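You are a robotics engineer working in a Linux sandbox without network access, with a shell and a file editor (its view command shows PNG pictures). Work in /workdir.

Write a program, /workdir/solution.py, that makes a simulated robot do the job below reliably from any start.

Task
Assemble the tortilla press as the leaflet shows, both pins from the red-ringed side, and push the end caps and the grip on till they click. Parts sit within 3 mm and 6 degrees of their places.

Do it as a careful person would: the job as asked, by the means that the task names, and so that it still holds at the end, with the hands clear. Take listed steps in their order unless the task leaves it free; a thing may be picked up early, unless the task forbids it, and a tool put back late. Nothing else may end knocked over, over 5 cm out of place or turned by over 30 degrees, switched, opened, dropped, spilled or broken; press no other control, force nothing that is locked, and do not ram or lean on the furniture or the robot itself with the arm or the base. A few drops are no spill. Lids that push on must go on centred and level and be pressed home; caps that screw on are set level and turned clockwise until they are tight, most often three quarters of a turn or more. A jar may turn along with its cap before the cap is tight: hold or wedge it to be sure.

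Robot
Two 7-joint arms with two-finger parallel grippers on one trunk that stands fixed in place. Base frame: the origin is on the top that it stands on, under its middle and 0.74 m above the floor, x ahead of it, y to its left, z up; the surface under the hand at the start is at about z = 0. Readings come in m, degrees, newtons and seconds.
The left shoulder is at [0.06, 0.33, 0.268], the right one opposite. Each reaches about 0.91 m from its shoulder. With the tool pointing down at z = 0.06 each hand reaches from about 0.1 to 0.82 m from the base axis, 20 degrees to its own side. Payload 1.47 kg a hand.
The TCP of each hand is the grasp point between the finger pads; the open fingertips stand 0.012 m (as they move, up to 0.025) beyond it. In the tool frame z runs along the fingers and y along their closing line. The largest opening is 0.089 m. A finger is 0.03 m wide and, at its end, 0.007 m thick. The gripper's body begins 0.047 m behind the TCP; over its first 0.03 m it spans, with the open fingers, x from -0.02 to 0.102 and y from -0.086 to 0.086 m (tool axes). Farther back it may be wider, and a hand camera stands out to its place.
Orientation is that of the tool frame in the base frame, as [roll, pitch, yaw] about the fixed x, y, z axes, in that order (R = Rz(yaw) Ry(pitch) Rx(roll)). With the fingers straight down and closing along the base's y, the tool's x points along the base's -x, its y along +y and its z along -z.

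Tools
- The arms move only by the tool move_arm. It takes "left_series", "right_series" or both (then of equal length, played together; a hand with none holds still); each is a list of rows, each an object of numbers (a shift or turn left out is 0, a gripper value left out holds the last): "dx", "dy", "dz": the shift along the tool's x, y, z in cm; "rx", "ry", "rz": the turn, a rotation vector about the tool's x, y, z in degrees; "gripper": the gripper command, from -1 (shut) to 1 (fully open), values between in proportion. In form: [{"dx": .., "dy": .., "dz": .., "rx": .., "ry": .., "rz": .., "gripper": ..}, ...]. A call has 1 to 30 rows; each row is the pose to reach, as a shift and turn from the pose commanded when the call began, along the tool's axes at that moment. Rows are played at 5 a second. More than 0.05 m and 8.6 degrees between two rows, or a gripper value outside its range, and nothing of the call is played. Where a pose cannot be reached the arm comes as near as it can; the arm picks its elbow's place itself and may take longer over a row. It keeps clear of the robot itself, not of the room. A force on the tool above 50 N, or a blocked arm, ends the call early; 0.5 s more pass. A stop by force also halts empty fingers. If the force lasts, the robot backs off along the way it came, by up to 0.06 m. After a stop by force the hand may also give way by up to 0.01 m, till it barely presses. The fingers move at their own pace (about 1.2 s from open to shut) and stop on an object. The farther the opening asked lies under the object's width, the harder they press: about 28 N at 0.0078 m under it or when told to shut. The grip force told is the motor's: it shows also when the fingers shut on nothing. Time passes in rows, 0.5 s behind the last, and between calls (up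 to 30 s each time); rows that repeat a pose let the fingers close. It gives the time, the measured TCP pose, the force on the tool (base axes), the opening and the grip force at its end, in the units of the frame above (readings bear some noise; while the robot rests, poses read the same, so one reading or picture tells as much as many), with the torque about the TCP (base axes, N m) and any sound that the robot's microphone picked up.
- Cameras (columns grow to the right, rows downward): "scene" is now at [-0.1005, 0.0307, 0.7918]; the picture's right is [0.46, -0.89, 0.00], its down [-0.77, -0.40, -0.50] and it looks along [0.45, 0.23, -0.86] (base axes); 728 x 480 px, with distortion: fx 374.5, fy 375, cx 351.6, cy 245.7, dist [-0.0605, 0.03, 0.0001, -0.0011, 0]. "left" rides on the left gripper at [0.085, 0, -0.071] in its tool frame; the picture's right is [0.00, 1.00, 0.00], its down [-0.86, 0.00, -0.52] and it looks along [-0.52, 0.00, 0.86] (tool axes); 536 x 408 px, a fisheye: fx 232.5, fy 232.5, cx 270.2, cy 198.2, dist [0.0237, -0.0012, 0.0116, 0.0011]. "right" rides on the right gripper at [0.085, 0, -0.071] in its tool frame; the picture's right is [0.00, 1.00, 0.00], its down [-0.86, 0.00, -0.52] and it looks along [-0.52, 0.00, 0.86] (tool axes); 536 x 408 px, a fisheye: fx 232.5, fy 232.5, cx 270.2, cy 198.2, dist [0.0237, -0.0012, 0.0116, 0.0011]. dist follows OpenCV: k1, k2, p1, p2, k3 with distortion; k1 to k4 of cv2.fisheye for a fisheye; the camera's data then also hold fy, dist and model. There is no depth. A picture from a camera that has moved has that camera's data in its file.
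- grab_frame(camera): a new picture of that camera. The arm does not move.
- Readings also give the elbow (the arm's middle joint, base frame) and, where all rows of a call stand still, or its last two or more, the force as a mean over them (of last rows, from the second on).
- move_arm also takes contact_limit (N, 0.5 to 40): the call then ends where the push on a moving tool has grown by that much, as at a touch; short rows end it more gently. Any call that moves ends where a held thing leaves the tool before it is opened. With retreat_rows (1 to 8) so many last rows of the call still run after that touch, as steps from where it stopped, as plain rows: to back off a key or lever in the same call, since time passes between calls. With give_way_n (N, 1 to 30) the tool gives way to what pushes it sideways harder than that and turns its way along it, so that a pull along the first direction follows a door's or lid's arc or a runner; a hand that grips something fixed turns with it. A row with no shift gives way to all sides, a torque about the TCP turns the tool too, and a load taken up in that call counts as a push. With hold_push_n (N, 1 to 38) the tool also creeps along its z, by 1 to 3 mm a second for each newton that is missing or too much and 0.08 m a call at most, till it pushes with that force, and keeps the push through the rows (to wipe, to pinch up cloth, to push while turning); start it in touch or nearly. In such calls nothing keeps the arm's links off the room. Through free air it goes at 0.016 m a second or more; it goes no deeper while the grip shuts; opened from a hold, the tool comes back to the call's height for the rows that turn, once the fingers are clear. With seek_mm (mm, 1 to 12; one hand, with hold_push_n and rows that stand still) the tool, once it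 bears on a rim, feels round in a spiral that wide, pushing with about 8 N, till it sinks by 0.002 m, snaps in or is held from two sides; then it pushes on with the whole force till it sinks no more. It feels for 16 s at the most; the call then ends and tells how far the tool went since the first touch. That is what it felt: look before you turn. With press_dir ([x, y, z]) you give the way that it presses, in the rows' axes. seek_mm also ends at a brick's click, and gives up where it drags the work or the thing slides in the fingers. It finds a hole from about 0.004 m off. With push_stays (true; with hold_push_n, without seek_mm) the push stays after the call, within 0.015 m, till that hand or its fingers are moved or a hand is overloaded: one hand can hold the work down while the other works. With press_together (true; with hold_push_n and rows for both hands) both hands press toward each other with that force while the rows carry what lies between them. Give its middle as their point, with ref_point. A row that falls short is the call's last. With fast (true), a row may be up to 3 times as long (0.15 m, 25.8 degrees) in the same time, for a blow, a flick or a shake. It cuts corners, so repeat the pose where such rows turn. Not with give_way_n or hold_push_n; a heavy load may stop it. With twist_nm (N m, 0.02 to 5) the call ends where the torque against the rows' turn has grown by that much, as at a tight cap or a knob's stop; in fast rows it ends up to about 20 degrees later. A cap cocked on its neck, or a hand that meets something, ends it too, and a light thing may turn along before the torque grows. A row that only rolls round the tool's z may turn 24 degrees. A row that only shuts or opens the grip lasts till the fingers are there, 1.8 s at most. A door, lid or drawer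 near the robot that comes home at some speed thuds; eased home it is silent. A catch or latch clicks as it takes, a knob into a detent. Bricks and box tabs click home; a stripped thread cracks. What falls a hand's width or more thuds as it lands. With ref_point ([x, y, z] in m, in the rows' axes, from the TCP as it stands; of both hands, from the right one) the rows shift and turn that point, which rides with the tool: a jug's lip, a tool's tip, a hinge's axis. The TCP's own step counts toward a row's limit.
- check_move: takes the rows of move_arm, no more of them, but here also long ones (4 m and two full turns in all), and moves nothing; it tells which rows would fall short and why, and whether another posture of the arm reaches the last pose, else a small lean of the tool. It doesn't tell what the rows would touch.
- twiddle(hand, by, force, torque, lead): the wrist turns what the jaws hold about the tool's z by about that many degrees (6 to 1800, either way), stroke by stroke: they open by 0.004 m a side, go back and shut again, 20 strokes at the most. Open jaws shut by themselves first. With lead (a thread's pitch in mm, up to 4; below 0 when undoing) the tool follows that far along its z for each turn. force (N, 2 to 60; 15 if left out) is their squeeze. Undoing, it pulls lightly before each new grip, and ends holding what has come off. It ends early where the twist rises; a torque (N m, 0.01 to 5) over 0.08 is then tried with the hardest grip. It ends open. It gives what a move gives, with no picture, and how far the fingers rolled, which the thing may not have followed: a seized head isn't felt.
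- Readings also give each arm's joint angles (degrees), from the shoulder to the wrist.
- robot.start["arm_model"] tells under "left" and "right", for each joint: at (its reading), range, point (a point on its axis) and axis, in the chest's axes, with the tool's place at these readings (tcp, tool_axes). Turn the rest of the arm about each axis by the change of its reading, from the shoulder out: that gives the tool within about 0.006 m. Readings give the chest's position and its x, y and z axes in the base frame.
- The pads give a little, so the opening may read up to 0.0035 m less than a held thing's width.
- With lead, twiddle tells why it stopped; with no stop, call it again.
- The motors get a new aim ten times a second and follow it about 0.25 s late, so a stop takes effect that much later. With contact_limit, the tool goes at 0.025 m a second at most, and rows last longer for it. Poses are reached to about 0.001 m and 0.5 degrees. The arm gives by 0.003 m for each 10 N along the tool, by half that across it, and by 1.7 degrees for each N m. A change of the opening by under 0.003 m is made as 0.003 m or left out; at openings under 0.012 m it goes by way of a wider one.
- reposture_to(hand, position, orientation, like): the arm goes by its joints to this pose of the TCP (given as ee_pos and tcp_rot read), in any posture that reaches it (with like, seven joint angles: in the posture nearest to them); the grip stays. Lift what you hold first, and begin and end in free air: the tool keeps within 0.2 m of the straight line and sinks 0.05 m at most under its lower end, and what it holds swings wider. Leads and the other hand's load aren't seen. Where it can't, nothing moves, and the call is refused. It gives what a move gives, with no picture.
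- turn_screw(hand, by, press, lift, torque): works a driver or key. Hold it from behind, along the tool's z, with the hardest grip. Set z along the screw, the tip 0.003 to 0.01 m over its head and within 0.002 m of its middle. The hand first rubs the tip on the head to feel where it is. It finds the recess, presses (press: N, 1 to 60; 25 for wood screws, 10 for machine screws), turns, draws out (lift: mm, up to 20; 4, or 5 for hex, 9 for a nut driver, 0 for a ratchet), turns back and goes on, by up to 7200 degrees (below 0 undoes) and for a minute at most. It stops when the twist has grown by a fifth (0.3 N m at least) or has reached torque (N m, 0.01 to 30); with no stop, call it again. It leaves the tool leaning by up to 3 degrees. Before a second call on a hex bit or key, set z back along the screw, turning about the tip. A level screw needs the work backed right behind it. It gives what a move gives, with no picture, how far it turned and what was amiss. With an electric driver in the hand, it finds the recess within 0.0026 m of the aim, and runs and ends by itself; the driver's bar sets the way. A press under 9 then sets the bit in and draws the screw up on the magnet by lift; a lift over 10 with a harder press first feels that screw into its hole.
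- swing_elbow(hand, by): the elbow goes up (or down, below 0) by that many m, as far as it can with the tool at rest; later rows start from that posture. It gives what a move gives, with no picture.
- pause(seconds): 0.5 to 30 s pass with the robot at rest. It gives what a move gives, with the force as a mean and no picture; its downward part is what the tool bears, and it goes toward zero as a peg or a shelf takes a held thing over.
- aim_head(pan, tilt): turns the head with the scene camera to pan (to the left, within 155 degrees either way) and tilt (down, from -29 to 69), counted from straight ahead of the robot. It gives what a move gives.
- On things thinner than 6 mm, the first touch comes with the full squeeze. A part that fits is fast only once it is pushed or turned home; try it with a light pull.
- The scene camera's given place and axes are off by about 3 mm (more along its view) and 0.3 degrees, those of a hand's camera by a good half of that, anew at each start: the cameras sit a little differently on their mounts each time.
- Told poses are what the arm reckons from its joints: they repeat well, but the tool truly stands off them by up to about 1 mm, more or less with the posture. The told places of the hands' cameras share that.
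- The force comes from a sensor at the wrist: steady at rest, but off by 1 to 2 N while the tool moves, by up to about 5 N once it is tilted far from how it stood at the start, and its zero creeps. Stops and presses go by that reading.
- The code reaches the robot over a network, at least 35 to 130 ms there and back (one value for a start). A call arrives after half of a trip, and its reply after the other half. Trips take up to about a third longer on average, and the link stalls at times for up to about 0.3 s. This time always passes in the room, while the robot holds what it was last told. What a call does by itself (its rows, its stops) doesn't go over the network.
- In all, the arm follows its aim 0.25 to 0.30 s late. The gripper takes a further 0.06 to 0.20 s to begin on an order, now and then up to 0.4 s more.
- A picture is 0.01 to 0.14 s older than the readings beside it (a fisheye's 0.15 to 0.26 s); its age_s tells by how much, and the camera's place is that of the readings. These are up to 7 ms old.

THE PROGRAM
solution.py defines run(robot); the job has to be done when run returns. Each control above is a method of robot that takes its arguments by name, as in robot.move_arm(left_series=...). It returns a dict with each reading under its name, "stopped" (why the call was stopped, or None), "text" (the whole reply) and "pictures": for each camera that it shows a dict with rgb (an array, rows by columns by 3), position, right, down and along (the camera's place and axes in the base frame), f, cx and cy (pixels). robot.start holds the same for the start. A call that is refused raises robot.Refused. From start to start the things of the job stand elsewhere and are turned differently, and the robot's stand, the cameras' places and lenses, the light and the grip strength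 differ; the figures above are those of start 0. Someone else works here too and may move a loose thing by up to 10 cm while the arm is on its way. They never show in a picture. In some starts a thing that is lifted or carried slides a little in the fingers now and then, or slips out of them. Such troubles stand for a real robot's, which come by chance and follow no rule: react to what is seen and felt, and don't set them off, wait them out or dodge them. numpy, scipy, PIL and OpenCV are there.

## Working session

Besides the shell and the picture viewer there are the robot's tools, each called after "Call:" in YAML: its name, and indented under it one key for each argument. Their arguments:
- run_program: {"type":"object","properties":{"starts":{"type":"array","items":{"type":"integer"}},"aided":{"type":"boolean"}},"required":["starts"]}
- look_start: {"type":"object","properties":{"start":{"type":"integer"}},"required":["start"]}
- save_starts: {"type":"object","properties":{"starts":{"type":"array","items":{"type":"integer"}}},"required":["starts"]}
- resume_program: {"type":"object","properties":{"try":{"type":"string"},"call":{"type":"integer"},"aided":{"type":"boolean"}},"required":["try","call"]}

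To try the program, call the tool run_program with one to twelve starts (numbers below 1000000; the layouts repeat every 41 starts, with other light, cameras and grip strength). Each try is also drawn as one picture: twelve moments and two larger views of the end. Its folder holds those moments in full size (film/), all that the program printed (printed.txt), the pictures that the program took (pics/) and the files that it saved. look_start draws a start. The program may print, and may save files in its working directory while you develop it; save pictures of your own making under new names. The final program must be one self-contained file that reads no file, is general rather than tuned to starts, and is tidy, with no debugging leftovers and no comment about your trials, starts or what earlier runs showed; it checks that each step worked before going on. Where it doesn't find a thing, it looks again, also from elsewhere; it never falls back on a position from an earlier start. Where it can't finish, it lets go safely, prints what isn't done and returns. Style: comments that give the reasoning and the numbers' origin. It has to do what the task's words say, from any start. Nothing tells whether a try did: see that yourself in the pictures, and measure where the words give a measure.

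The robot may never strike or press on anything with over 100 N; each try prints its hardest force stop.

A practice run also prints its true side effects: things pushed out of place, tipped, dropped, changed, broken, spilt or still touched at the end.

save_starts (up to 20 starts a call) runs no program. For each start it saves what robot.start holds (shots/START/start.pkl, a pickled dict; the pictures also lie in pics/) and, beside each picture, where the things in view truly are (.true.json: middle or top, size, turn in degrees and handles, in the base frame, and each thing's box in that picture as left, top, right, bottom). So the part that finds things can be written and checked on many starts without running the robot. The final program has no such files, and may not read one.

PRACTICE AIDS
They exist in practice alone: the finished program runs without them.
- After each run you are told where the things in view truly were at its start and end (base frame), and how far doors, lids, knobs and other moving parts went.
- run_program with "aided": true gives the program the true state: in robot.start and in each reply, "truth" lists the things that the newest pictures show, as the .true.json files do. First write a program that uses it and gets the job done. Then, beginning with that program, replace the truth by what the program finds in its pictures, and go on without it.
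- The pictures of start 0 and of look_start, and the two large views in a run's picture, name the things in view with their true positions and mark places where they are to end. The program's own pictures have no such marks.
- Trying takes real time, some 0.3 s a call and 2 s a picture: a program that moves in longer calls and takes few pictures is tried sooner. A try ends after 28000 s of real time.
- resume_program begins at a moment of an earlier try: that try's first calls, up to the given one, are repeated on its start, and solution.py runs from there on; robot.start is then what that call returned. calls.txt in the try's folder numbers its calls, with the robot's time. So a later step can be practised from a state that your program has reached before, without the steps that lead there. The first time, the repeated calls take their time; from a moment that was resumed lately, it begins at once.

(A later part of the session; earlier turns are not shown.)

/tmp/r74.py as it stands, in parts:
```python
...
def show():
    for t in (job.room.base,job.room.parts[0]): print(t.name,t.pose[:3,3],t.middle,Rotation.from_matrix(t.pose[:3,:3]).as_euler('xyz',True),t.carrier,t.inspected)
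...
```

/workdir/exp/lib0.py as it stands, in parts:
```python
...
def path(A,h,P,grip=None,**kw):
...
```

View /tmp/show.png

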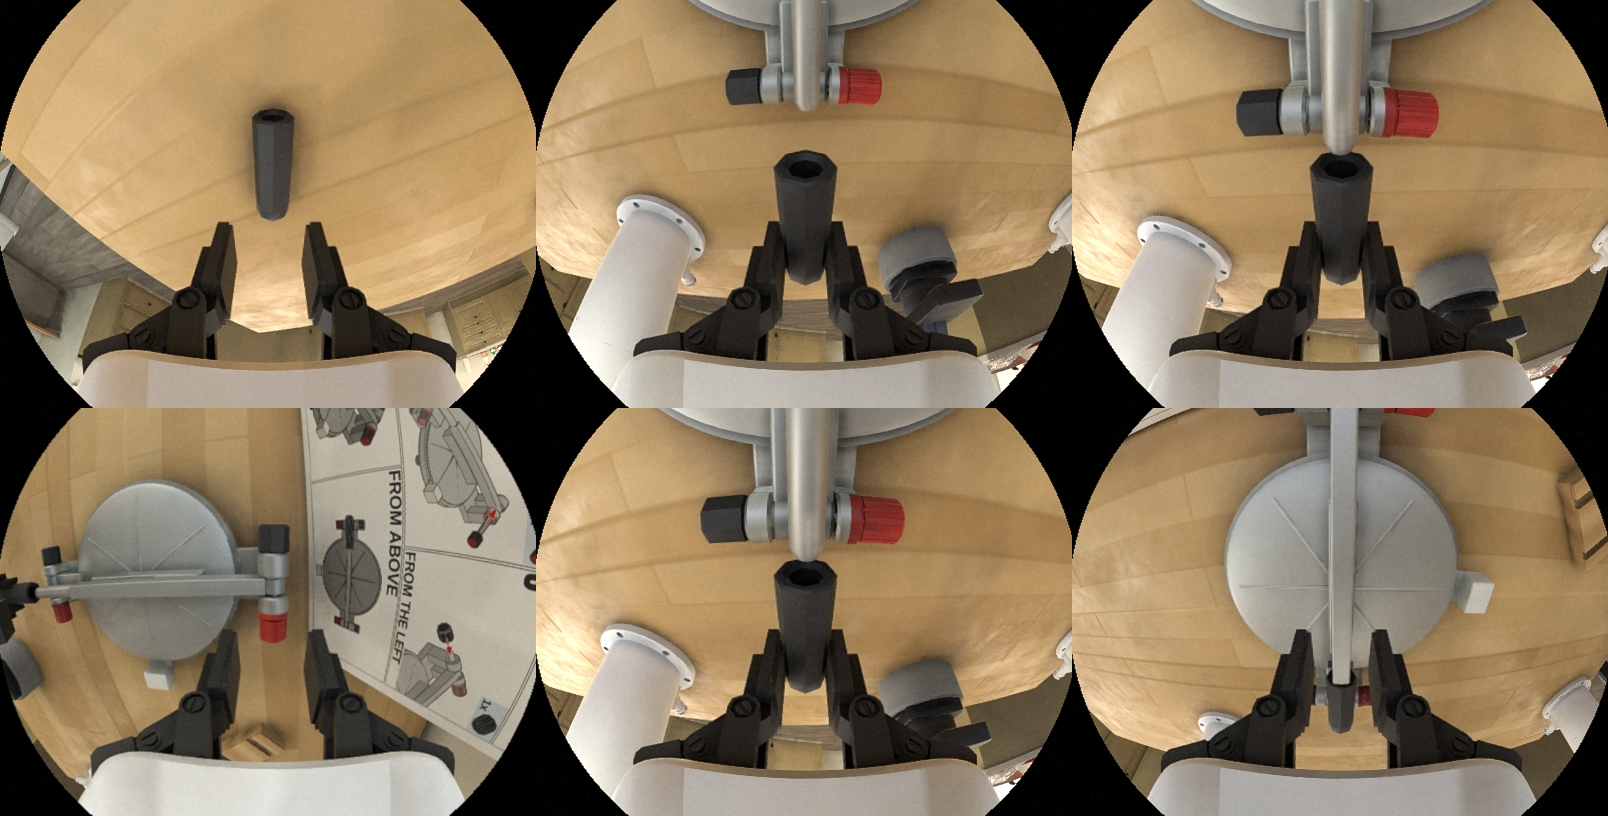

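Call:
run_program:
  starts: [373,375,377,379,381,386,389,390,394,396,397,399]
  aided: false

```text
start 373: the program ran to its end; ended at 504 s after 305 calls; force stops 0; side effects: none; picture: runs/046_start373/film.png
truly, at the start (base frame, m): tortilla press base middle [0.269, 0.233, 0.036], turned -88.0 degrees; press liner middle [0.289, 0.04, 0.011], turned -180.0 degrees; pressing plate middle [0.235, 0.46, 0.013], turned -79.0 degrees; press lever middle [0.331, 0.606, 0.008], turned -95.0 degrees; press pin middle [0.326, -0.155, 0.02], turned 3.0 degrees; press pin middle [0.384, -0.152, 0.02], turned -177.0 degrees; lever grip middle [0.292, 0.709, 0.011], turned -107.0 degrees; end cap middle [0.294, -0.083, 0.01], turned -111.0 degrees; end cap middle [0.23, -0.15, 0.01], turned -91.0 degrees; leaflet middle [0.555, 0.183, 0.133], turned -88.0 degrees; pin rest middle [0.355, -0.147, 0.011], turned -87.0 degrees
truly, at the end (base frame, m): tortilla press base middle [0.273, 0.159, 0.036], turned -60.0 degrees; press liner middle [0.28, 0.145, 0.035], turned -60.0 degrees; pressing plate middle [0.255, 0.149, 0.041], turned -60.0 degrees; press lever middle [0.273, 0.159, 0.062], turned -60.0 degrees; press pin middle [0.174, 0.1, 0.039], turned 30.0 degrees; press pin middle [0.373, 0.215, 0.062], turned -148.0 degrees; lever grip middle [0.187, 0.11, 0.062], turned -60.0 degrees; end cap middle [0.356, 0.244, 0.062], turned -118.0 degrees; end cap middle [0.157, 0.129, 0.039], turned 30.0 degrees; pin rest middle [0.354, -0.147, 0.011], turned -87.0 degrees; leaflet middle [0.555, 0.183, 0.133], turned -88.0 degrees
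truly, parts that move: stove front left knob turns from 180 (shut) to 0 (open) degrees: 180 at the start, 180 to 180 on the way, 180 at the end
Done: the press is assembled.

start 375: the program ran to its end; ended at 518 s after 302 calls; force stops 0; side effects: none; picture: runs/046_start375/film.png
truly, at the start (base frame, m): tortilla press base middle [0.276, -0.256, 0.036], turned -89.0 degrees; press liner middle [0.263, -0.457, 0.011], turned 175.0 degrees; pressing plate middle [0.208, -0.042, 0.013], turned 180.0 degrees; press lever middle [0.302, 0.101, 0.008], turned -93.0 degrees; press pin middle [0.318, -0.599, 0.02], turned -5.0 degrees; press pin middle [0.377, -0.604, 0.02], turned 175.0 degrees; lever grip middle [0.396, 0.185, 0.011], turned -64.0 degrees; end cap middle [0.235, -0.576, 0.01], turned -85.0 degrees; end cap middle [0.088, -0.576, 0.01], turned -122.0 degrees; leaflet middle [0.553, -0.217, 0.133], turned -96.0 degrees; stove front left knob middle [0.086, -0.985, 0.117], turned to 180.0 degrees (shut 180.0, open 0.0)
truly, at the end (base frame, m): tortilla press base middle [0.312, -0.102, 0.036], turned -86.0 degrees; press liner middle [0.313, -0.119, 0.035], turned -85.0 degrees; pressing plate middle [0.292, -0.104, 0.041], turned -86.0 degrees; press lever middle [0.314, -0.102, 0.062], turned -86.0 degrees; press pin middle [0.197, -0.112, 0.038], turned 4.0 degrees; press pin middle [0.427, -0.095, 0.062], turned -174.0 degrees; lever grip middle [0.215, -0.109, 0.062], turned -86.0 degrees; end cap middle [0.424, -0.061, 0.062], turned -169.0 degrees; end cap middle [0.194, -0.078, 0.038], turned -176.0 degrees; leaflet middle [0.553, -0.217, 0.133], turned -96.0 degrees; pin rest middle [0.348, -0.595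, 0.011], turned -95.0 degrees
truly, parts that move: stove front left knob turns from 180 (shut) to 0 (open) degrees: 180 at the start, 180 to 180 on the way, 180 at the end
Done: the press is assembled.

start 377: the program ran to its end; ended at 446 s after 276 calls; force stops 0; side effects: none; picture: runs/046_start377/film.png
truly, at the start (base frame, m): tortilla press base middle [0.404, -0.164, 0.036], turned -94.0 degrees; press liner middle [0.325, -0.366, 0.011], turned 177.0 degrees; pressing plate middle [0.431, 0.057, 0.013], turned -79.0 degrees; press lever middle [0.306, 0.213, 0.008], turned -97.0 degrees; press pin middle [0.465, -0.552, 0.02], turned 8.0 degrees; press pin middle [0.523, -0.544, 0.02], turned -172.0 degrees; lever grip middle [0.398, 0.275, 0.011], turned -67.0 degrees; end cap middle [0.185, -0.436, 0.01], turned -72.0 degrees; end cap middle [0.38, -0.568, 0.01], turned -110.0 degrees; pin rest middle [0.493, -0.541, 0.011], turned -82.0 degrees; leaflet middle [0.67, -0.129, 0.133], turned -88.0 degrees
truly, at the end (base frame, m): tortilla press base middle [0.408, -0.164, 0.036], turned -94.0 degrees; press liner middle [0.408, -0.18, 0.035], turned -94.0 degrees; pressing plate middle [0.388, -0.163, 0.041], turned -94.0 degrees; press lever middle [0.409, -0.164, 0.062], turned -94.0 degrees; press pin middle [0.523, -0.174, 0.061], turned -4.0 degrees; press pin middle [0.293, -0.157, 0.038], turned 176.0 degrees; lever grip middle [0.311, -0.157, 0.062], turned -94.0 degrees; end cap middle [0.296, -0.123, 0.038], turned -3.0 degrees; end cap middle [0.525, -0.14, 0.061], turned 176.0 degrees; leaflet middle [0.67, -0.129, 0.133], turned -88.0 degrees
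truly, parts that move: stove front left knob turns from 180 (shut) to 0 (open) degrees: 180 at the start, 180 to 180 on the way, 180 at the end
Done: the press is assembled.

start 379: the program ran to its end; ended at 590 s after 343 calls; force stops 0; side effects: none; picture: runs/046_start379/film.png
truly, at the start (base frame, m): tortilla press base middle [0.315, 0.247, 0.036], turned -89.0 degrees; press liner middle [0.327, 0.042, 0.011], turned 179.0 degrees; pressing plate middle [0.257, 0.474, 0.013], turned -91.0 degrees; press lever middle [0.332, 0.608, 0.008], turned -83.0 degrees; press pin middle [0.414, -0.124, 0.02], turned 1.0 degrees; press pin middle [0.472, -0.123, 0.02], turned -179.0 degrees; lever grip middle [0.366, 0.694, 0.011], turned -111.0 degrees; end cap middle [0.136, 0.06, 0.01], turned -108.0 degrees; end cap middle [0.285, -0.187, 0.01], turned -124.0 degrees; leaflet middle [0.573, 0.249, 0.133], turned -92.0 degrees; pin rest middle [0.443, -0.117, 0.011], turned -89.0 degrees
truly, at the end (base frame, m): tortilla press base middle [0.317, 0.09, 0.036], turned -94.0 degrees; press liner middle [0.315, 0.074, 0.035], turned -95.0 degrees; pressing plate middle [0.297, 0.092, 0.041], turned -95.0 degrees; press lever middle [0.318, 0.089, 0.062], turned -95.0 degrees; press pin middle [0.202, 0.097, 0.038], turned -4.0 degrees; press pin middle [0.431, 0.079, 0.061], turned 176.0 degrees; lever grip middle [0.219, 0.097, 0.062], turned -95.0 degrees; end cap middle [0.434, 0.113, 0.061], turned 176.0 degrees; end cap middle [0.204, 0.131, 0.038], turned -3.0 degrees; pin rest middle [0.442, -0.117, 0.011], turned -89.0 degrees; leaflet middle [0.573, 0.249, 0.133], turned -92.0 degrees
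truly, parts that move: stove front left knob turns from 180 (shut) to 0 (open) degrees: 180 at the start, 180 to 180 on the way, 180 at the end
Mishap: the base wasn't where it had been
Done: the press is assembled.

start 381: the program ran to its end; ended at 508 s after 293 calls; force stops 0; side effects: none; picture: runs/046_start381/film.png
truly, at the start (base frame, m): tortilla press base middle [0.31, -0.214, 0.036], turned -91.0 degrees; press liner middle [0.326, -0.413, 0.011], turned -178.0 degrees; pressing plate middle [0.208, 0.007, 0.013], turned 180.0 degrees; press lever middle [0.448, 0.115, 0.008], turned -104.0 degrees; press pin middle [0.329, -0.596, 0.02], turned -25.0 degrees; press pin middle [0.383, -0.62, 0.02], turned 156.0 degrees; lever grip middle [0.215, 0.174, 0.011], turned -87.0 degrees; end cap middle [0.131, -0.414, 0.01], turned -81.0 degrees; end cap middle [0.245, -0.538, 0.01], turned -75.0 degrees; stove front left knob middle [0.136, -0.935, 0.117], turned to 180.0 degrees (shut 180.0, open 0.0); leaflet middle [0.561, -0.291, 0.133], turned -93.0 degrees; pin rest middle [0.359, -0.602, 0.011], turned -114.0 degrees
truly, at the end (base frame, m): tortilla press base middle [0.317, -0.176, 0.036], turned -105.0 degrees; press liner middle [0.312, -0.193, 0.035], turned -104.0 degrees; pressing plate middle [0.297, -0.172, 0.041], turned -105.0 degrees; press lever middle [0.319, -0.177, 0.062], turned -105.0 degrees; press pin middle [0.428, -0.207, 0.061], turned -15.0 degrees; press pin middle [0.205, -0.148, 0.039], turned 165.0 degrees; lever grip middle [0.223, -0.151, 0.062], turned -105.0 degrees; end cap middle [0.436, -0.175, 0.061], turned 165.0 degrees; end cap middle [0.214, -0.116, 0.039], turned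 -15.0 degrees; leaflet middle [0.561, -0.291, 0.133], turned -93.0 degrees
truly, parts that move: stove front left knob turns from 180 (shut) to 0 (open) degrees: 180 at the start, 180 to 180 on the way, 180 at the end
Done: the press is assembled.

start 386: the program ran to its end; ended at 597 s after 379 calls; force stops 0; side effects: none; picture: runs/046_start386/film.png
truly, at the start (base frame, m): tortilla press base middle [0.354, -0.136, 0.036], turned -43.0 degrees; press liner middle [0.479, -0.301, 0.011], turned -124.0 degrees; pressing plate middle [0.207, 0.014, 0.013], turned 138.0 degrees; press lever middle [0.153, 0.142, 0.008], turned -40.0 degrees; press pin middle [0.683, -0.379, 0.02], turned 27.0 degrees; press pin middle [0.735, -0.352, 0.02], turned -153.0 degrees; lever grip middle [0.039, 0.141, 0.011], turned -31.0 degrees; end cap middle [0.529, -0.456, 0.01], turned -27.0 degrees; end cap middle [0.599, -0.494, 0.01], turned -41.0 degrees; leaflet middle [0.602, 0.034, 0.133], turned -48.0 degrees; pin rest middle [0.706, -0.359, 0.011], turned -63.0 degrees
truly, at the end (base frame, m): tortilla press base middle [0.356, -0.134, 0.036], turned -43.0 degrees; press liner middle [0.368, -0.144, 0.035], turned -43.0 degrees; pressing plate middle [0.342, -0.148, 0.041], turned -43.0 degrees; press lever middle [0.358, -0.132, 0.062], turned -43.0 degrees; press pin middle [0.436, -0.051, 0.062], turned 47.0 degrees; press pin middle [0.279, -0.218, 0.038], turned -133.0 degrees; lever grip middle [0.29, -0.204, 0.062], turned -43.0 degrees; end cap middle [0.254, -0.195, 0.038], turned 47.0 degrees; end cap middle [0.412, -0.028, 0.062], turned -130.0 degrees; leaflet middle [0.602, 0.034, 0.133], turned -48.0 degrees
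Mishap: the lever slipped out of the fingers
Done: the press is assembled.

start 389: the program ran to its end; ended at 541 s after 312 calls; force stops 0; side effects: none; picture: runs/046_start389/film.png
truly, at the start (base frame, m): tortilla press base middle [0.252, -0.21, 0.036], turned -95.0 degrees; press liner middle [0.255, -0.415, 0.011], turned 176.0 degrees; pressing plate middle [0.218, 0.011, 0.013], turned -2.0 degrees; press lever middle [0.253, 0.154, 0.008], turned -96.0 degrees; press pin middle [0.378, -0.571, 0.02], turned 6.0 degrees; press pin middle [0.436, -0.564, 0.02], turned -173.0 degrees; lever grip middle [0.306, 0.213, 0.011], turned -91.0 degrees; end cap middle [0.228, -0.566, 0.01], turned -55.0 degrees; end cap middle [0.288, -0.595, 0.01], turned -122.0 degrees; leaflet middle [0.496, -0.116, 0.133], turned -90.0 degrees; stove front left knob middle [0.036, -0.935, 0.117], turned to 180.0 degrees (shut 180.0, open 0.0)
truly, at the end (base frame, m): tortilla press base middle [0.257, -0.174, 0.036], turned -124.0 degrees; press liner middle [0.247, -0.188, 0.035], turned -123.0 degrees; pressing plate middle [0.24, -0.162, 0.041], turned -124.0 degrees; press lever middle [0.258, -0.175, 0.062], turned -124.0 degrees; press pin middle [0.352, -0.239, 0.062], turned -34.0 degrees; press pin middle [0.16, -0.111, 0.039], turned 147.0 degrees; lever grip middle [0.175, -0.12, 0.062], turned -124.0 degrees; end cap middle [0.371, -0.211, 0.062], turned 146.0 degrees; end cap middle [0.179, -0.083, 0.039], turned -33.0 degrees; pin rest middle [0.406, -0.561, 0.011], turned -84.0 degrees; leaflet middle [0.496, -0.116, 0.133], turned -90.0 degrees
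truly, parts that move: stove front left knob turns from 180 (shut) to 0 (open) degrees: 180 at the start, 180 to 180 on the way, 180 at the end
Done: the press is assembled.

start 390: the program ran to its end; ended at 614 s after 381 calls; force stops 0; side effects: none; picture: runs/046_start390/film.png
truly, at the start (base frame, m): tortilla press base middle [0.373, -0.151, 0.036], turned -43.0 degrees; press liner middle [0.529, -0.263, 0.011], turned -135.0 degrees; pressing plate middle [0.249, 0.041, 0.013], turned 47.0 degrees; press lever middle [0.169, 0.19, 0.008], turned -50.0 degrees; press pin middle [0.682, -0.343, 0.02], turned 42.0 degrees; press pin middle [0.725, -0.303, 0.02], turned -137.0 degrees; lever grip middle [0.032, 0.156, 0.011], turned -15.0 degrees; end cap middle [0.384, -0.387, 0.01], turned -76.0 degrees; end cap middle [0.528, -0.485, 0.01], turned -32.0 degrees; leaflet middle [0.64, -0.007, 0.133], turned -49.0 degrees; pin rest middle [0.699, -0.318, 0.011], turned -47.0 degrees
truly, at the end (base frame, m): tortilla press base middle [0.392, -0.193, 0.036], turned -34.0 degrees; press liner middle [0.404, -0.202, 0.035], turned -34.0 degrees; pressing plate middle [0.38, -0.209, 0.041], turned -33.0 degrees; press lever middle [0.393, -0.192, 0.062], turned -34.0 degrees; press pin middle [0.329, -0.29, 0.038], turned 56.0 degrees; press pin middle [0.457, -0.099, 0.062], turned -124.0 degrees; lever grip middle [0.337, -0.274, 0.062], turned -34.0 degrees; end cap middle [0.301, -0.271, 0.038], turned 56.0 degrees; end cap middle [0.429, -0.08, 0.062], turned 56.0 degrees; leaflet middle [0.64, -0.007, 0.133], turned -49.0 degrees
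truly, parts that move: stove front left knob turns from 180 (shut) to 0 (open) degrees: 180 at the start, 180 to 180 on the way, 180 at the end
Mishap: the base wasn't where it had been
Done: the press is assembled.

start 394: the program ran to its end; ended at 454 s after 283 calls; force stops 0; side effects: none; picture: runs/046_start394/film.png
truly, at the start (base frame, m): tortilla press base middle [0.389, -0.116, 0.036], turned -43.0 degrees; press liner middle [0.488, -0.306, 0.011], turned -132.0 degrees; pressing plate middle [0.212, 0.037, 0.013], turned -47.0 degrees; press lever middle [0.178, 0.186, 0.008], turned -46.0 degrees; press pin middle [0.692, -0.332, 0.02], turned 69.0 degrees; press pin middle [0.713, -0.277, 0.02], turned -111.0 degrees; lever grip middle [0.077, 0.162, 0.011], turned -47.0 degrees; end cap middle [0.529, -0.464, 0.01], turned -9.0 degrees; end cap middle [0.592, -0.435, 0.01], turned -61.0 degrees; leaflet middle [0.613, 0.058, 0.133], turned -46.0 degrees
truly, at the end (base frame, m): tortilla press base middle [0.39, -0.114, 0.036], turned -43.0 degrees; press liner middle [0.4, -0.125, 0.035], turned -43.0 degrees; pressing plate middle [0.376, -0.128, 0.041], turned -44.0 degrees; press lever middle [0.39, -0.113, 0.062], turned -43.0 degrees; press pin middle [0.311, -0.198, 0.038], turned 47.0 degrees; press pin middle [0.47, -0.032, 0.061], turned -133.0 degrees; lever grip middle [0.322, -0.184, 0.062], turned -43.0 degrees; end cap middle [0.445, -0.008, 0.061], turned -133.0 degrees; end cap middle [0.287, -0.175, 0.038], turned -134.0 degrees; leaflet middle [0.613, 0.058, 0.133], turned -46.0 degrees
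truly, parts that move: stove front left knob turns from 180 (shut) to 0 (open) degrees: 180 at the start, 180 to 180 on the way, 180 at the end
Done: the press is assembled.

start 396: the program ran to its end; ended at 435 s after 276 calls; force stops 0; side effects: none; picture: runs/046_start396/film.png
truly, at the start (base frame, m): tortilla press base middle [0.368, 0.123, 0.036], turned -133.0 degrees; press liner middle [0.236, -0.027, 0.011], turned 132.0 degrees; pressing plate middle [0.503, 0.293, 0.013], turned -134.0 degrees; press lever middle [0.554, 0.459, 0.008], turned -137.0 degrees; press pin middle [0.101, -0.163, 0.02], turned -45.0 degrees; press pin middle [0.143, -0.204, 0.02], turned 136.0 degrees; lever grip middle [0.696, 0.447, 0.011], turned -165.0 degrees; end cap middle [0.166, -0.123, 0.01], turned -138.0 degrees; end cap middle [0.123, -0.085, 0.01], turned -112.0 degrees; leaflet middle [0.581, -0.034, 0.133], turned -131.0 degrees; pin rest middle [0.127, -0.179, 0.011], turned -134.0 degrees
truly, at the end (base frame, m): tortilla press base middle [0.372, 0.12, 0.036], turned -133.0 degrees; press liner middle [0.361, 0.108, 0.035], turned -133.0 degrees; pressing plate middle [0.357, 0.134, 0.041], turned -133.0 degrees; press lever middle [0.373, 0.119, 0.062], turned -134.0 degrees; press pin middle [0.287, 0.198, 0.039], turned -44.0 degrees; press pin middle [0.455, 0.04, 0.061], turned 137.0 degrees; lever grip middle [0.301, 0.187, 0.062], turned -134.0 degrees; end cap middle [0.478, 0.064, 0.061], turned 136.0 degrees; end cap middle [0.31, 0.222, 0.039], turned -46.0 degrees; leaflet middle [0.581, -0.034, 0.133], turned -131.0 degrees; pin rest middle [0.127, -0.179, 0.011], turned -134.0 degrees
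truly, parts that move: stove front left knob turns from 180 (shut) to 0 (open) degrees: 180 at the start, 180 to 180 on the way, 180 at the end
Done: the press is assembled.

start 397: the program ran to its end; ended at 459 s after 288 calls; force stops 0; side effects: none; picture: runs/046_start397/film.png
truly, at the start (base frame, m): tortilla press base middle [0.358, -0.15, 0.036], turned -39.0 degrees; press liner middle [0.521, -0.275, 0.011], turned -136.0 degrees; pressing plate middle [0.211, -0.002, 0.013], turned -45.0 degrees; press lever middle [0.147, 0.167, 0.008], turned -50.0 degrees; press pin middle [0.64, -0.355, 0.02], turned 14.0 degrees; press pin middle [0.697, -0.341, 0.02], turned -166.0 degrees; lever grip middle [0.04, 0.187, 0.011], turned -79.0 degrees; end cap middle [0.464, -0.44, 0.01], turned -16.0 degrees; end cap middle [0.535, -0.49, 0.01], turned -36.0 degrees; leaflet middle [0.585, 0.044, 0.133], turned -43.0 degrees; pin rest middle [0.667, -0.342, 0.011], turned -76.0 degrees
truly, at the end (base frame, m): tortilla press base middle [0.359, -0.148, 0.036], turned -39.0 degrees; press liner middle [0.371, -0.158, 0.035], turned -40.0 degrees; pressing plate middle [0.347, -0.164, 0.041], turned -40.0 degrees; press lever middle [0.36, -0.147, 0.062], turned -39.0 degrees; press pin middle [0.287, -0.238, 0.038], turned 51.0 degrees; press pin middle [0.433, -0.06, 0.061], turned -129.0 degrees; lever grip middle [0.297, -0.223, 0.062], turned -39.0 degrees; end cap middle [0.261, -0.217, 0.038], turned -129.0 degrees; end cap middle [0.406, -0.038, 0.061], turned -129.0 degrees; leaflet middle [0.585, 0.044, 0.133], turned -43.0 degrees
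truly, parts that move: stove front left knob turns from 180 (shut) to 0 (open) degrees: 180 at the start, 180 to 180 on the way, 180 at the end
Done: the press is assembled.

start 399: the program ran to its end; ended at 2212 s after 1472 calls; force stops 0; side effects: none; picture: runs/046_start399/film.png
truly, at the start (base frame, m): tortilla press base middle [0.372, -0.207, 0.036], turned -44.0 degrees; press liner middle [0.508, -0.353, 0.011], turned -129.0 degrees; pressing plate middle [0.201, -0.076, 0.013], turned -47.0 degrees; press lever middle [0.123, 0.023, 0.008], turned -43.0 degrees; press pin middle [0.744, -0.375, 0.02], turned 81.0 degrees; press pin middle [0.753, -0.317, 0.02], turned -99.0 degrees; lever grip middle [0.109, 0.176, 0.011], turned -46.0 degrees; end cap middle [0.46, -0.534, 0.01], turned -50.0 degrees; end cap middle [0.503, -0.586, 0.01], turned -14.0 degrees; leaflet middle [0.491, 0.051, 0.133], turned -51.0 degrees
truly, at the end (base frame, m): tortilla press base middle [0.37, -0.204, 0.036], turned -42.0 degrees; press liner middle [0.382, -0.216, 0.035], turned -42.0 degrees; pressing plate middle [0.357, -0.219, 0.041], turned -43.0 degrees; press lever middle [0.372, -0.204, 0.062], turned -42.0 degrees; press pin middle [0.459, -0.13, 0.062], turned 42.0 degrees; press pin middle [0.293, -0.29, 0.038], turned -132.0 degrees; lever grip middle [0.109, 0.176, 0.011], turned -46.0 degrees; end cap middle [0.269, -0.267, 0.038], turned 48.0 degrees; end cap middle [0.31, -0.043, 0.009], turned 133.0 degrees; leaflet middle [0.491, 0.051, 0.133], turned -51.0 degrees; pin rest middle [0.742, -0.344, 0.011], turned -9.0 degrees
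truly, parts that move: stove front left knob turns from 180 (shut) to 0 (open) degrees: 180 at the start, 180 to 180 on the way, 180 at the end
Mishap: the fingers didn't close on the liner
Mishap: the plate slipped out of the fingers
Mishap: the lever slipped out of the fingers
Mishap: the cap didn't stay on the press
Mishap: the cap didn't go onto the pin
Mishap: the cap didn't go onto the pin
Mishap: the cap didn't go onto the pin
Mishap: the cap didn't go onto the pin
Mishap: the cap didn't go onto the pin
Mishap: the cap didn't go onto the pin
Mishap: the cap didn't go onto the pin
Not done: cap the lever's pin, click the lever's cap, push on the grip, true up the plate, true up the lever, take the hands clear
```

View /workdir/runs/046_start399/film.png

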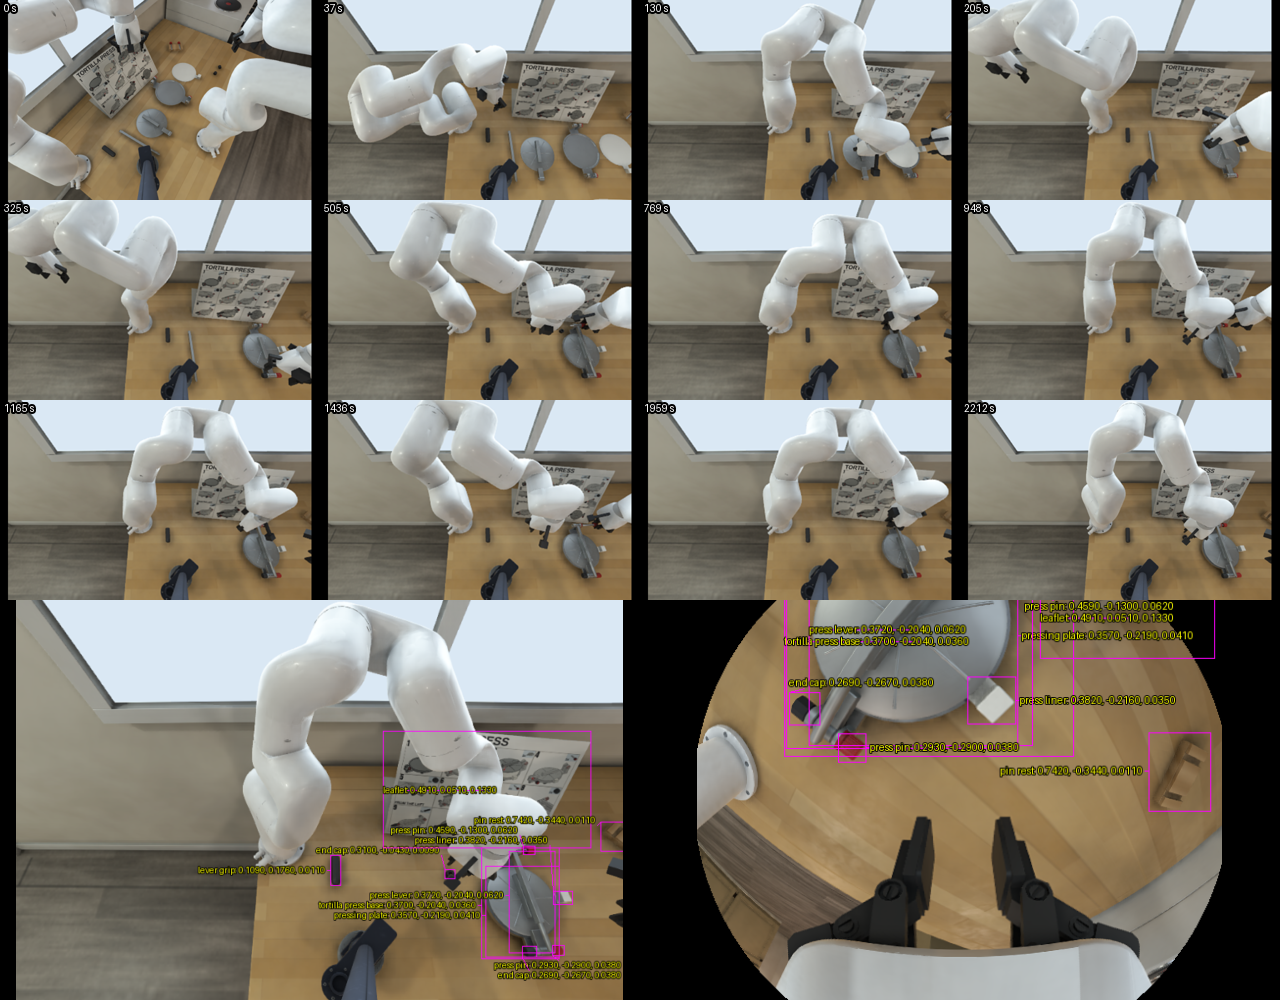

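```bash
cd /workdir && cat tools/sheet.py; ls runs/046_start399/pics | grep png | sed 's/.png//' | sort -n | awk -F_ '$1>250 && $1<640' | tr '\n' ' '; echo; ls runs/046_start399/pics | wc -l; cat runs/046_start399/printed.txt; grep -n "PIN_SEATS\|CAP_SEATS" src/i_plan.py src/g_room.py src/c_parts.py; grep -n "class Seat" -A48 src/i_plan.py
```

```text
"""sheet.py RUNDIR list | sheet.py RUNDIR name... : lists pictures with camera place, or tiles them into /tmp/show.png"""
import sys,glob,json,os
from PIL import Image,ImageDraw
d=glob.glob(f'/workdir/runs/{int(sys.argv[1].split(":")[0]):03d}_start{sys.argv[1].split(":")[1]}')[0]+'/pics/'
if sys.argv[2]=='list':
    for f in sorted(glob.glob(d+'*.json')):
        j=json.load(open(f)); print(os.path.basename(f)[:5].replace('_',''),*(round(1000*x) for x in j['position']),end='; ')
else:
    fs=[glob.glob(d+f'{int(n):03d}_*.png')[0] for n in sys.argv[2:]]; W=Image.new('RGB',(536*2,408*((len(fs)+1)//2)))
    for k,f in enumerate(fs):
        i=Image.open(f).convert('RGB').resize((536,408)); ImageDraw.Draw(i).text((3,3),os.path.basename(f),fill='yellow'); W.paste(i,(536*(k%2),408*(k//2)))
    W.save('/tmp/show.png')
252_left 262_left 264_left 276_left 278_left 283_left 291_right 298_right 301_right 308_right 312_right 321_right 323_right 326_right 329_right 331_right 337_right 344_right 346_right 354_right 358_left 361_left 364_left 367_left 371_left 374_left 381_right 387_right 394_right 396_right 398_right 400_right 402_right 404_right 417_left 427_left 429_left 432_left 434_left 442_left 450_right 458_right 460_right 467_right 471_left 481_left 484_left 487_left 489_left 496_left 501_right 511_right 513_right 520_right 524_left 534_left 537_left 540_left 542_left 549_left 555_right 565_right 567_right 574_right 578_left 588_left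 590_left 593_left 596_left 603_left 608_right 617_right 619_right 627_right 631_left 
578
Mishap: the fingers didn't close on the liner
Mishap: the plate slipped out of the fingers
Mishap: the lever slipped out of the fingers
Mishap: the cap didn't stay on the press
Mishap: the cap didn't go onto the pin
Mishap: the cap didn't go onto the pin
Mishap: the cap didn't go onto the pin
Mishap: the cap didn't go onto the pin
Mishap: the cap didn't go onto the pin
Mishap: the cap didn't go onto the pin
Mishap: the cap didn't go onto the pin
Not done: cap the lever's pin, click the lever's cap, push on the grip, true up the plate, true up the lever, take the hands clear
src/i_plan.py:42:PIN_SEATS = [Seat(PINS, np.add(hinge, (22.7, 0, 0.3)), (68, 0, 0)) for hinge in (HINGE, PIVOT)]
src/i_plan.py:43:CAP_SEATS = [Seat(CAPS, np.add(hinge, (-23, 0, -0.3)), (-22, 0, 0)) for hinge in (HINGE, PIVOT)]
src/i_plan.py:44:SEATS = [LINER_SEAT, PLATE_SEAT, LEVER_SEAT, GRIP_SEAT] + PIN_SEATS + CAP_SEATS
11:class Seat:
12-    """Where a part belongs in the press's frame, and where it stands off before it goes in (mm)."""
13-
14-    def __init__(self, kind, place, stand_off, yaw=0):
15-        self.kind, self.pose = kind, pose(np.array(place) * MM) @ turn("z", yaw)
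16-        self.stand_off = np.array(stand_off) * MM
17-        # It arrives with its underside at 85 mm, clear of the tall ears' 72 mm.
18-        self.arrival = self.stand_off + UP * (0.085 - self.pose[2, 3] - self.stand_off[2] - kind.shape.low[2])
19-
20-    def at(self, T):
21-        """The same seat, aimed for a little otherwise."""
22-        seat = copy.copy(self)
23-        seat.pose = T
24-        return seat
25-
26-    def outward(self, press):
27-        return press[:3, :3] @ self.stand_off
28-
29-    def holds(self, part):
30-        """Whether the part is in the seat, with a margin for the measuring to the 3 mm and 6 degrees allowed."""
31-        off = apply(part.offset, self.kind.middle) - apply(self.pose, self.kind.middle)
32-        return np.hypot(*off[:2]) < 2.3 * MM and gap(part.offset, self.pose)[1] < 4
33-
34-    def way(self, press):
35-        return np.array([press @ moved(self.pose, by) for by in (self.arrival, self.stand_off, 0 * UP, HOVER)])
36-
37-
38-LINER_SEAT = Seat(LINERS, (0, 0, 24), (0, 0, 10))
39-PLATE_SEAT = Seat(PLATES, (0, 0, 28), (0, 0, 26))
40-LEVER_SEAT = Seat(LEVERS, (0, 115, 62), (0, 0, 24))
41-GRIP_SEAT = Seat(GRIPS, (0, -59, 62), (0, -68, 0), 90)
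42-PIN_SEATS = [Seat(PINS, np.add(hinge, (22.7, 0, 0.3)), (68, 0, 0)) for hinge in (HINGE, PIVOT)]
43-CAP_SEATS = [Seat(CAPS, np.add(hinge, (-23, 0, -0.3)), (-22, 0, 0)) for hinge in (HINGE, PIVOT)]
44-SEATS = [LINER_SEAT, PLATE_SEAT, LEVER_SEAT, GRIP_SEAT] + PIN_SEATS + CAP_SEATS
45-
46-# Tool poses in the press's frame: the wide open jaws over a pin's head and its cap; the jaws on
47-# a tall ear, to hold the press; the jaws on the far tongue, to draw it along.
48-SQUEEZES = [grasps(hinge, [90, -90], (0, 12, -12, 24, -24), 9, 83) for hinge in (HINGE, PIVOT)]
49-HOLDS = [G for x in (26, -26) for G in grasps(np.add(PIVOT, (x, 0, 0)), [0, 180], (0, 12, -12, 24), 8, 21)]
50-TOWS = grasps((0, 112, 19), [90, -90], [0], 7, 44)
51-HOLD_OPENING, TOW_OPENING = 0.035, 0.062
52-
53-
54-def leaning(poses):
55-    """A cost for the fingers' lean: upright grasps have the most pad on the part."""
56-    return 4 * (1 + np.asarray(poses)[..., 2, 2])
57-
58-
59-class Planner:
```

```bash
cd /workdir && cat > tools/zoomsheet.py <<'E'
"""zoomsheet.py RUN:START n... : centre crops of hand pictures, 4 to a row, into /tmp/show.png"""
import sys,glob,os
from PIL import Image,ImageDraw
d=f'/workdir/runs/{int(sys.argv[1].split(":")[0]):03d}_start{sys.argv[1].split(":")[1]}/pics/'
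fs=[glob.glob(d+f'{int(n):03d}_*.png')[0] for n in sys.argv[2:]]; W=Image.new('RGB',(400*4,400*((len(fs)+3)//4)))
for k,f in enumerate(fs):
    i=Image.open(f).convert('RGB').crop((120,0,420,300)).resize((400,400),Image.LANCZOS); ImageDraw.Draw(i).text((3,3),os.path.basename(f),fill='yellow'); W.paste(i,(400*(k%4),400*(k//4)))
W.save('/tmp/show.png')
E
python3 tools/zoomsheet.py 46:399 283 321 323 326 329 331 337 364 367 371 374 404
```

```text
(no output)
```

View /tmp/show.png

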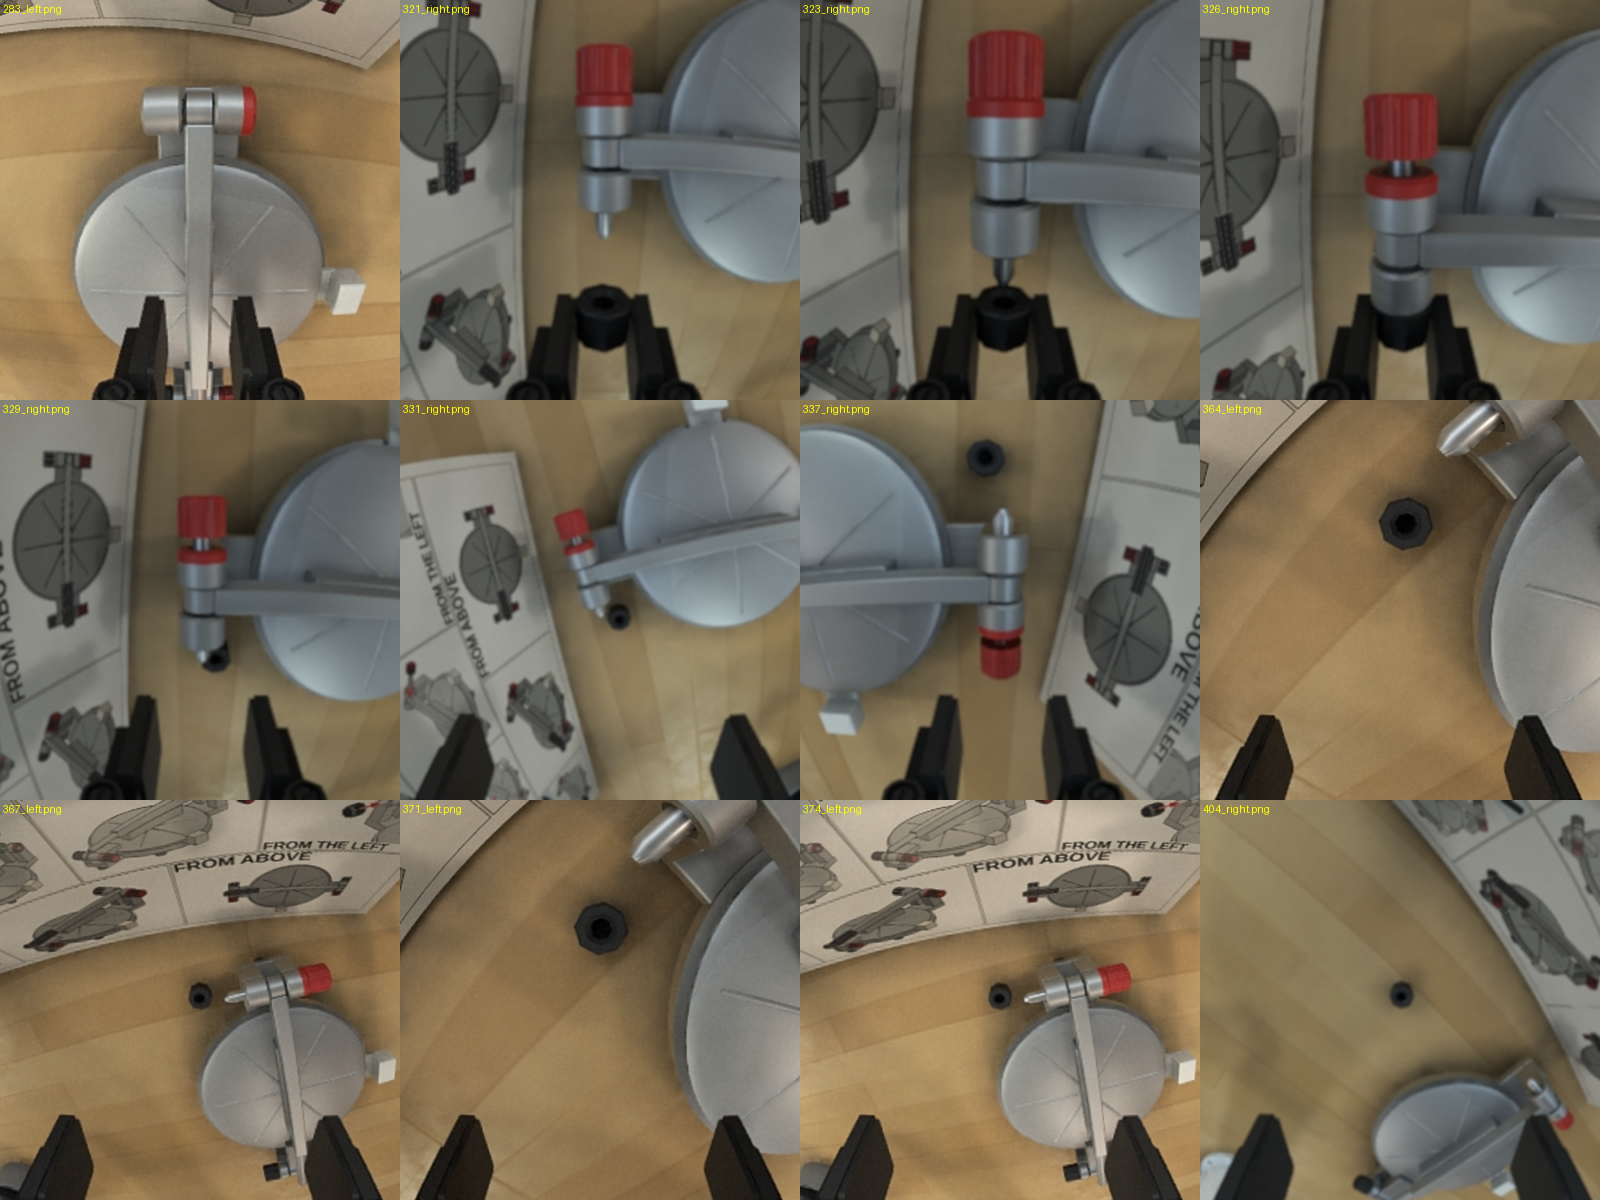

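```bash
cd /workdir && python3 tools/zoomsheet.py 46:399 417 427 429 432 434 481 484 496; sed -n 1,60p src/c_parts.py | grep -n -i -B1 -A5 "cap\|^PIN"
```

```text
5-# The press's frame: origin on the table under the dish's middle, x to the red rings,
6:# y to the tall ears. Pins, caps and the grip have their x along their axis.
7-# ----------------------------------------------------------------------------
8-
9-HINGE = (0, -115, 38)       # middle of the plate's hinge
10-PIVOT = (0, 115, 61)        # middle of the lever's hinge
11-
--
46-# Seen from above, only the place of the shaft's foot on the head tells a pin's slope, so it too counts three times.
47:PIN = Shape([lathe("x", (0, 0, 0), [(0, 10), (15.5, 10), (17, 8.5)], "red"),
48-             lathe("x", (0, 0, 0), [(-60, 1.2), (-54, 4), (0, 4)], "bright")],
49-            3 * mouths((0, 0, 0), ((0, -1),), 3.8), 1.5)
50:CAP = Shape([lathe("x", (0, 0, 0), [(-18, 8.2), (-16, 10.2), (0, 10.2)], "black", 24, False)], (), 1.0)
51-GRIP = Shape([lathe("x", (0, 0, 0), [(-74.8, 7.3), (-68.5, 11.2), (0, 11.2)], "black", 24, False)], (), 1.5)
52-
53-
54-def leaflet_shape(margin):
55-    """The leaflet leans back on a stand; its origin is under its middle, with y pointing away from its face."""
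```

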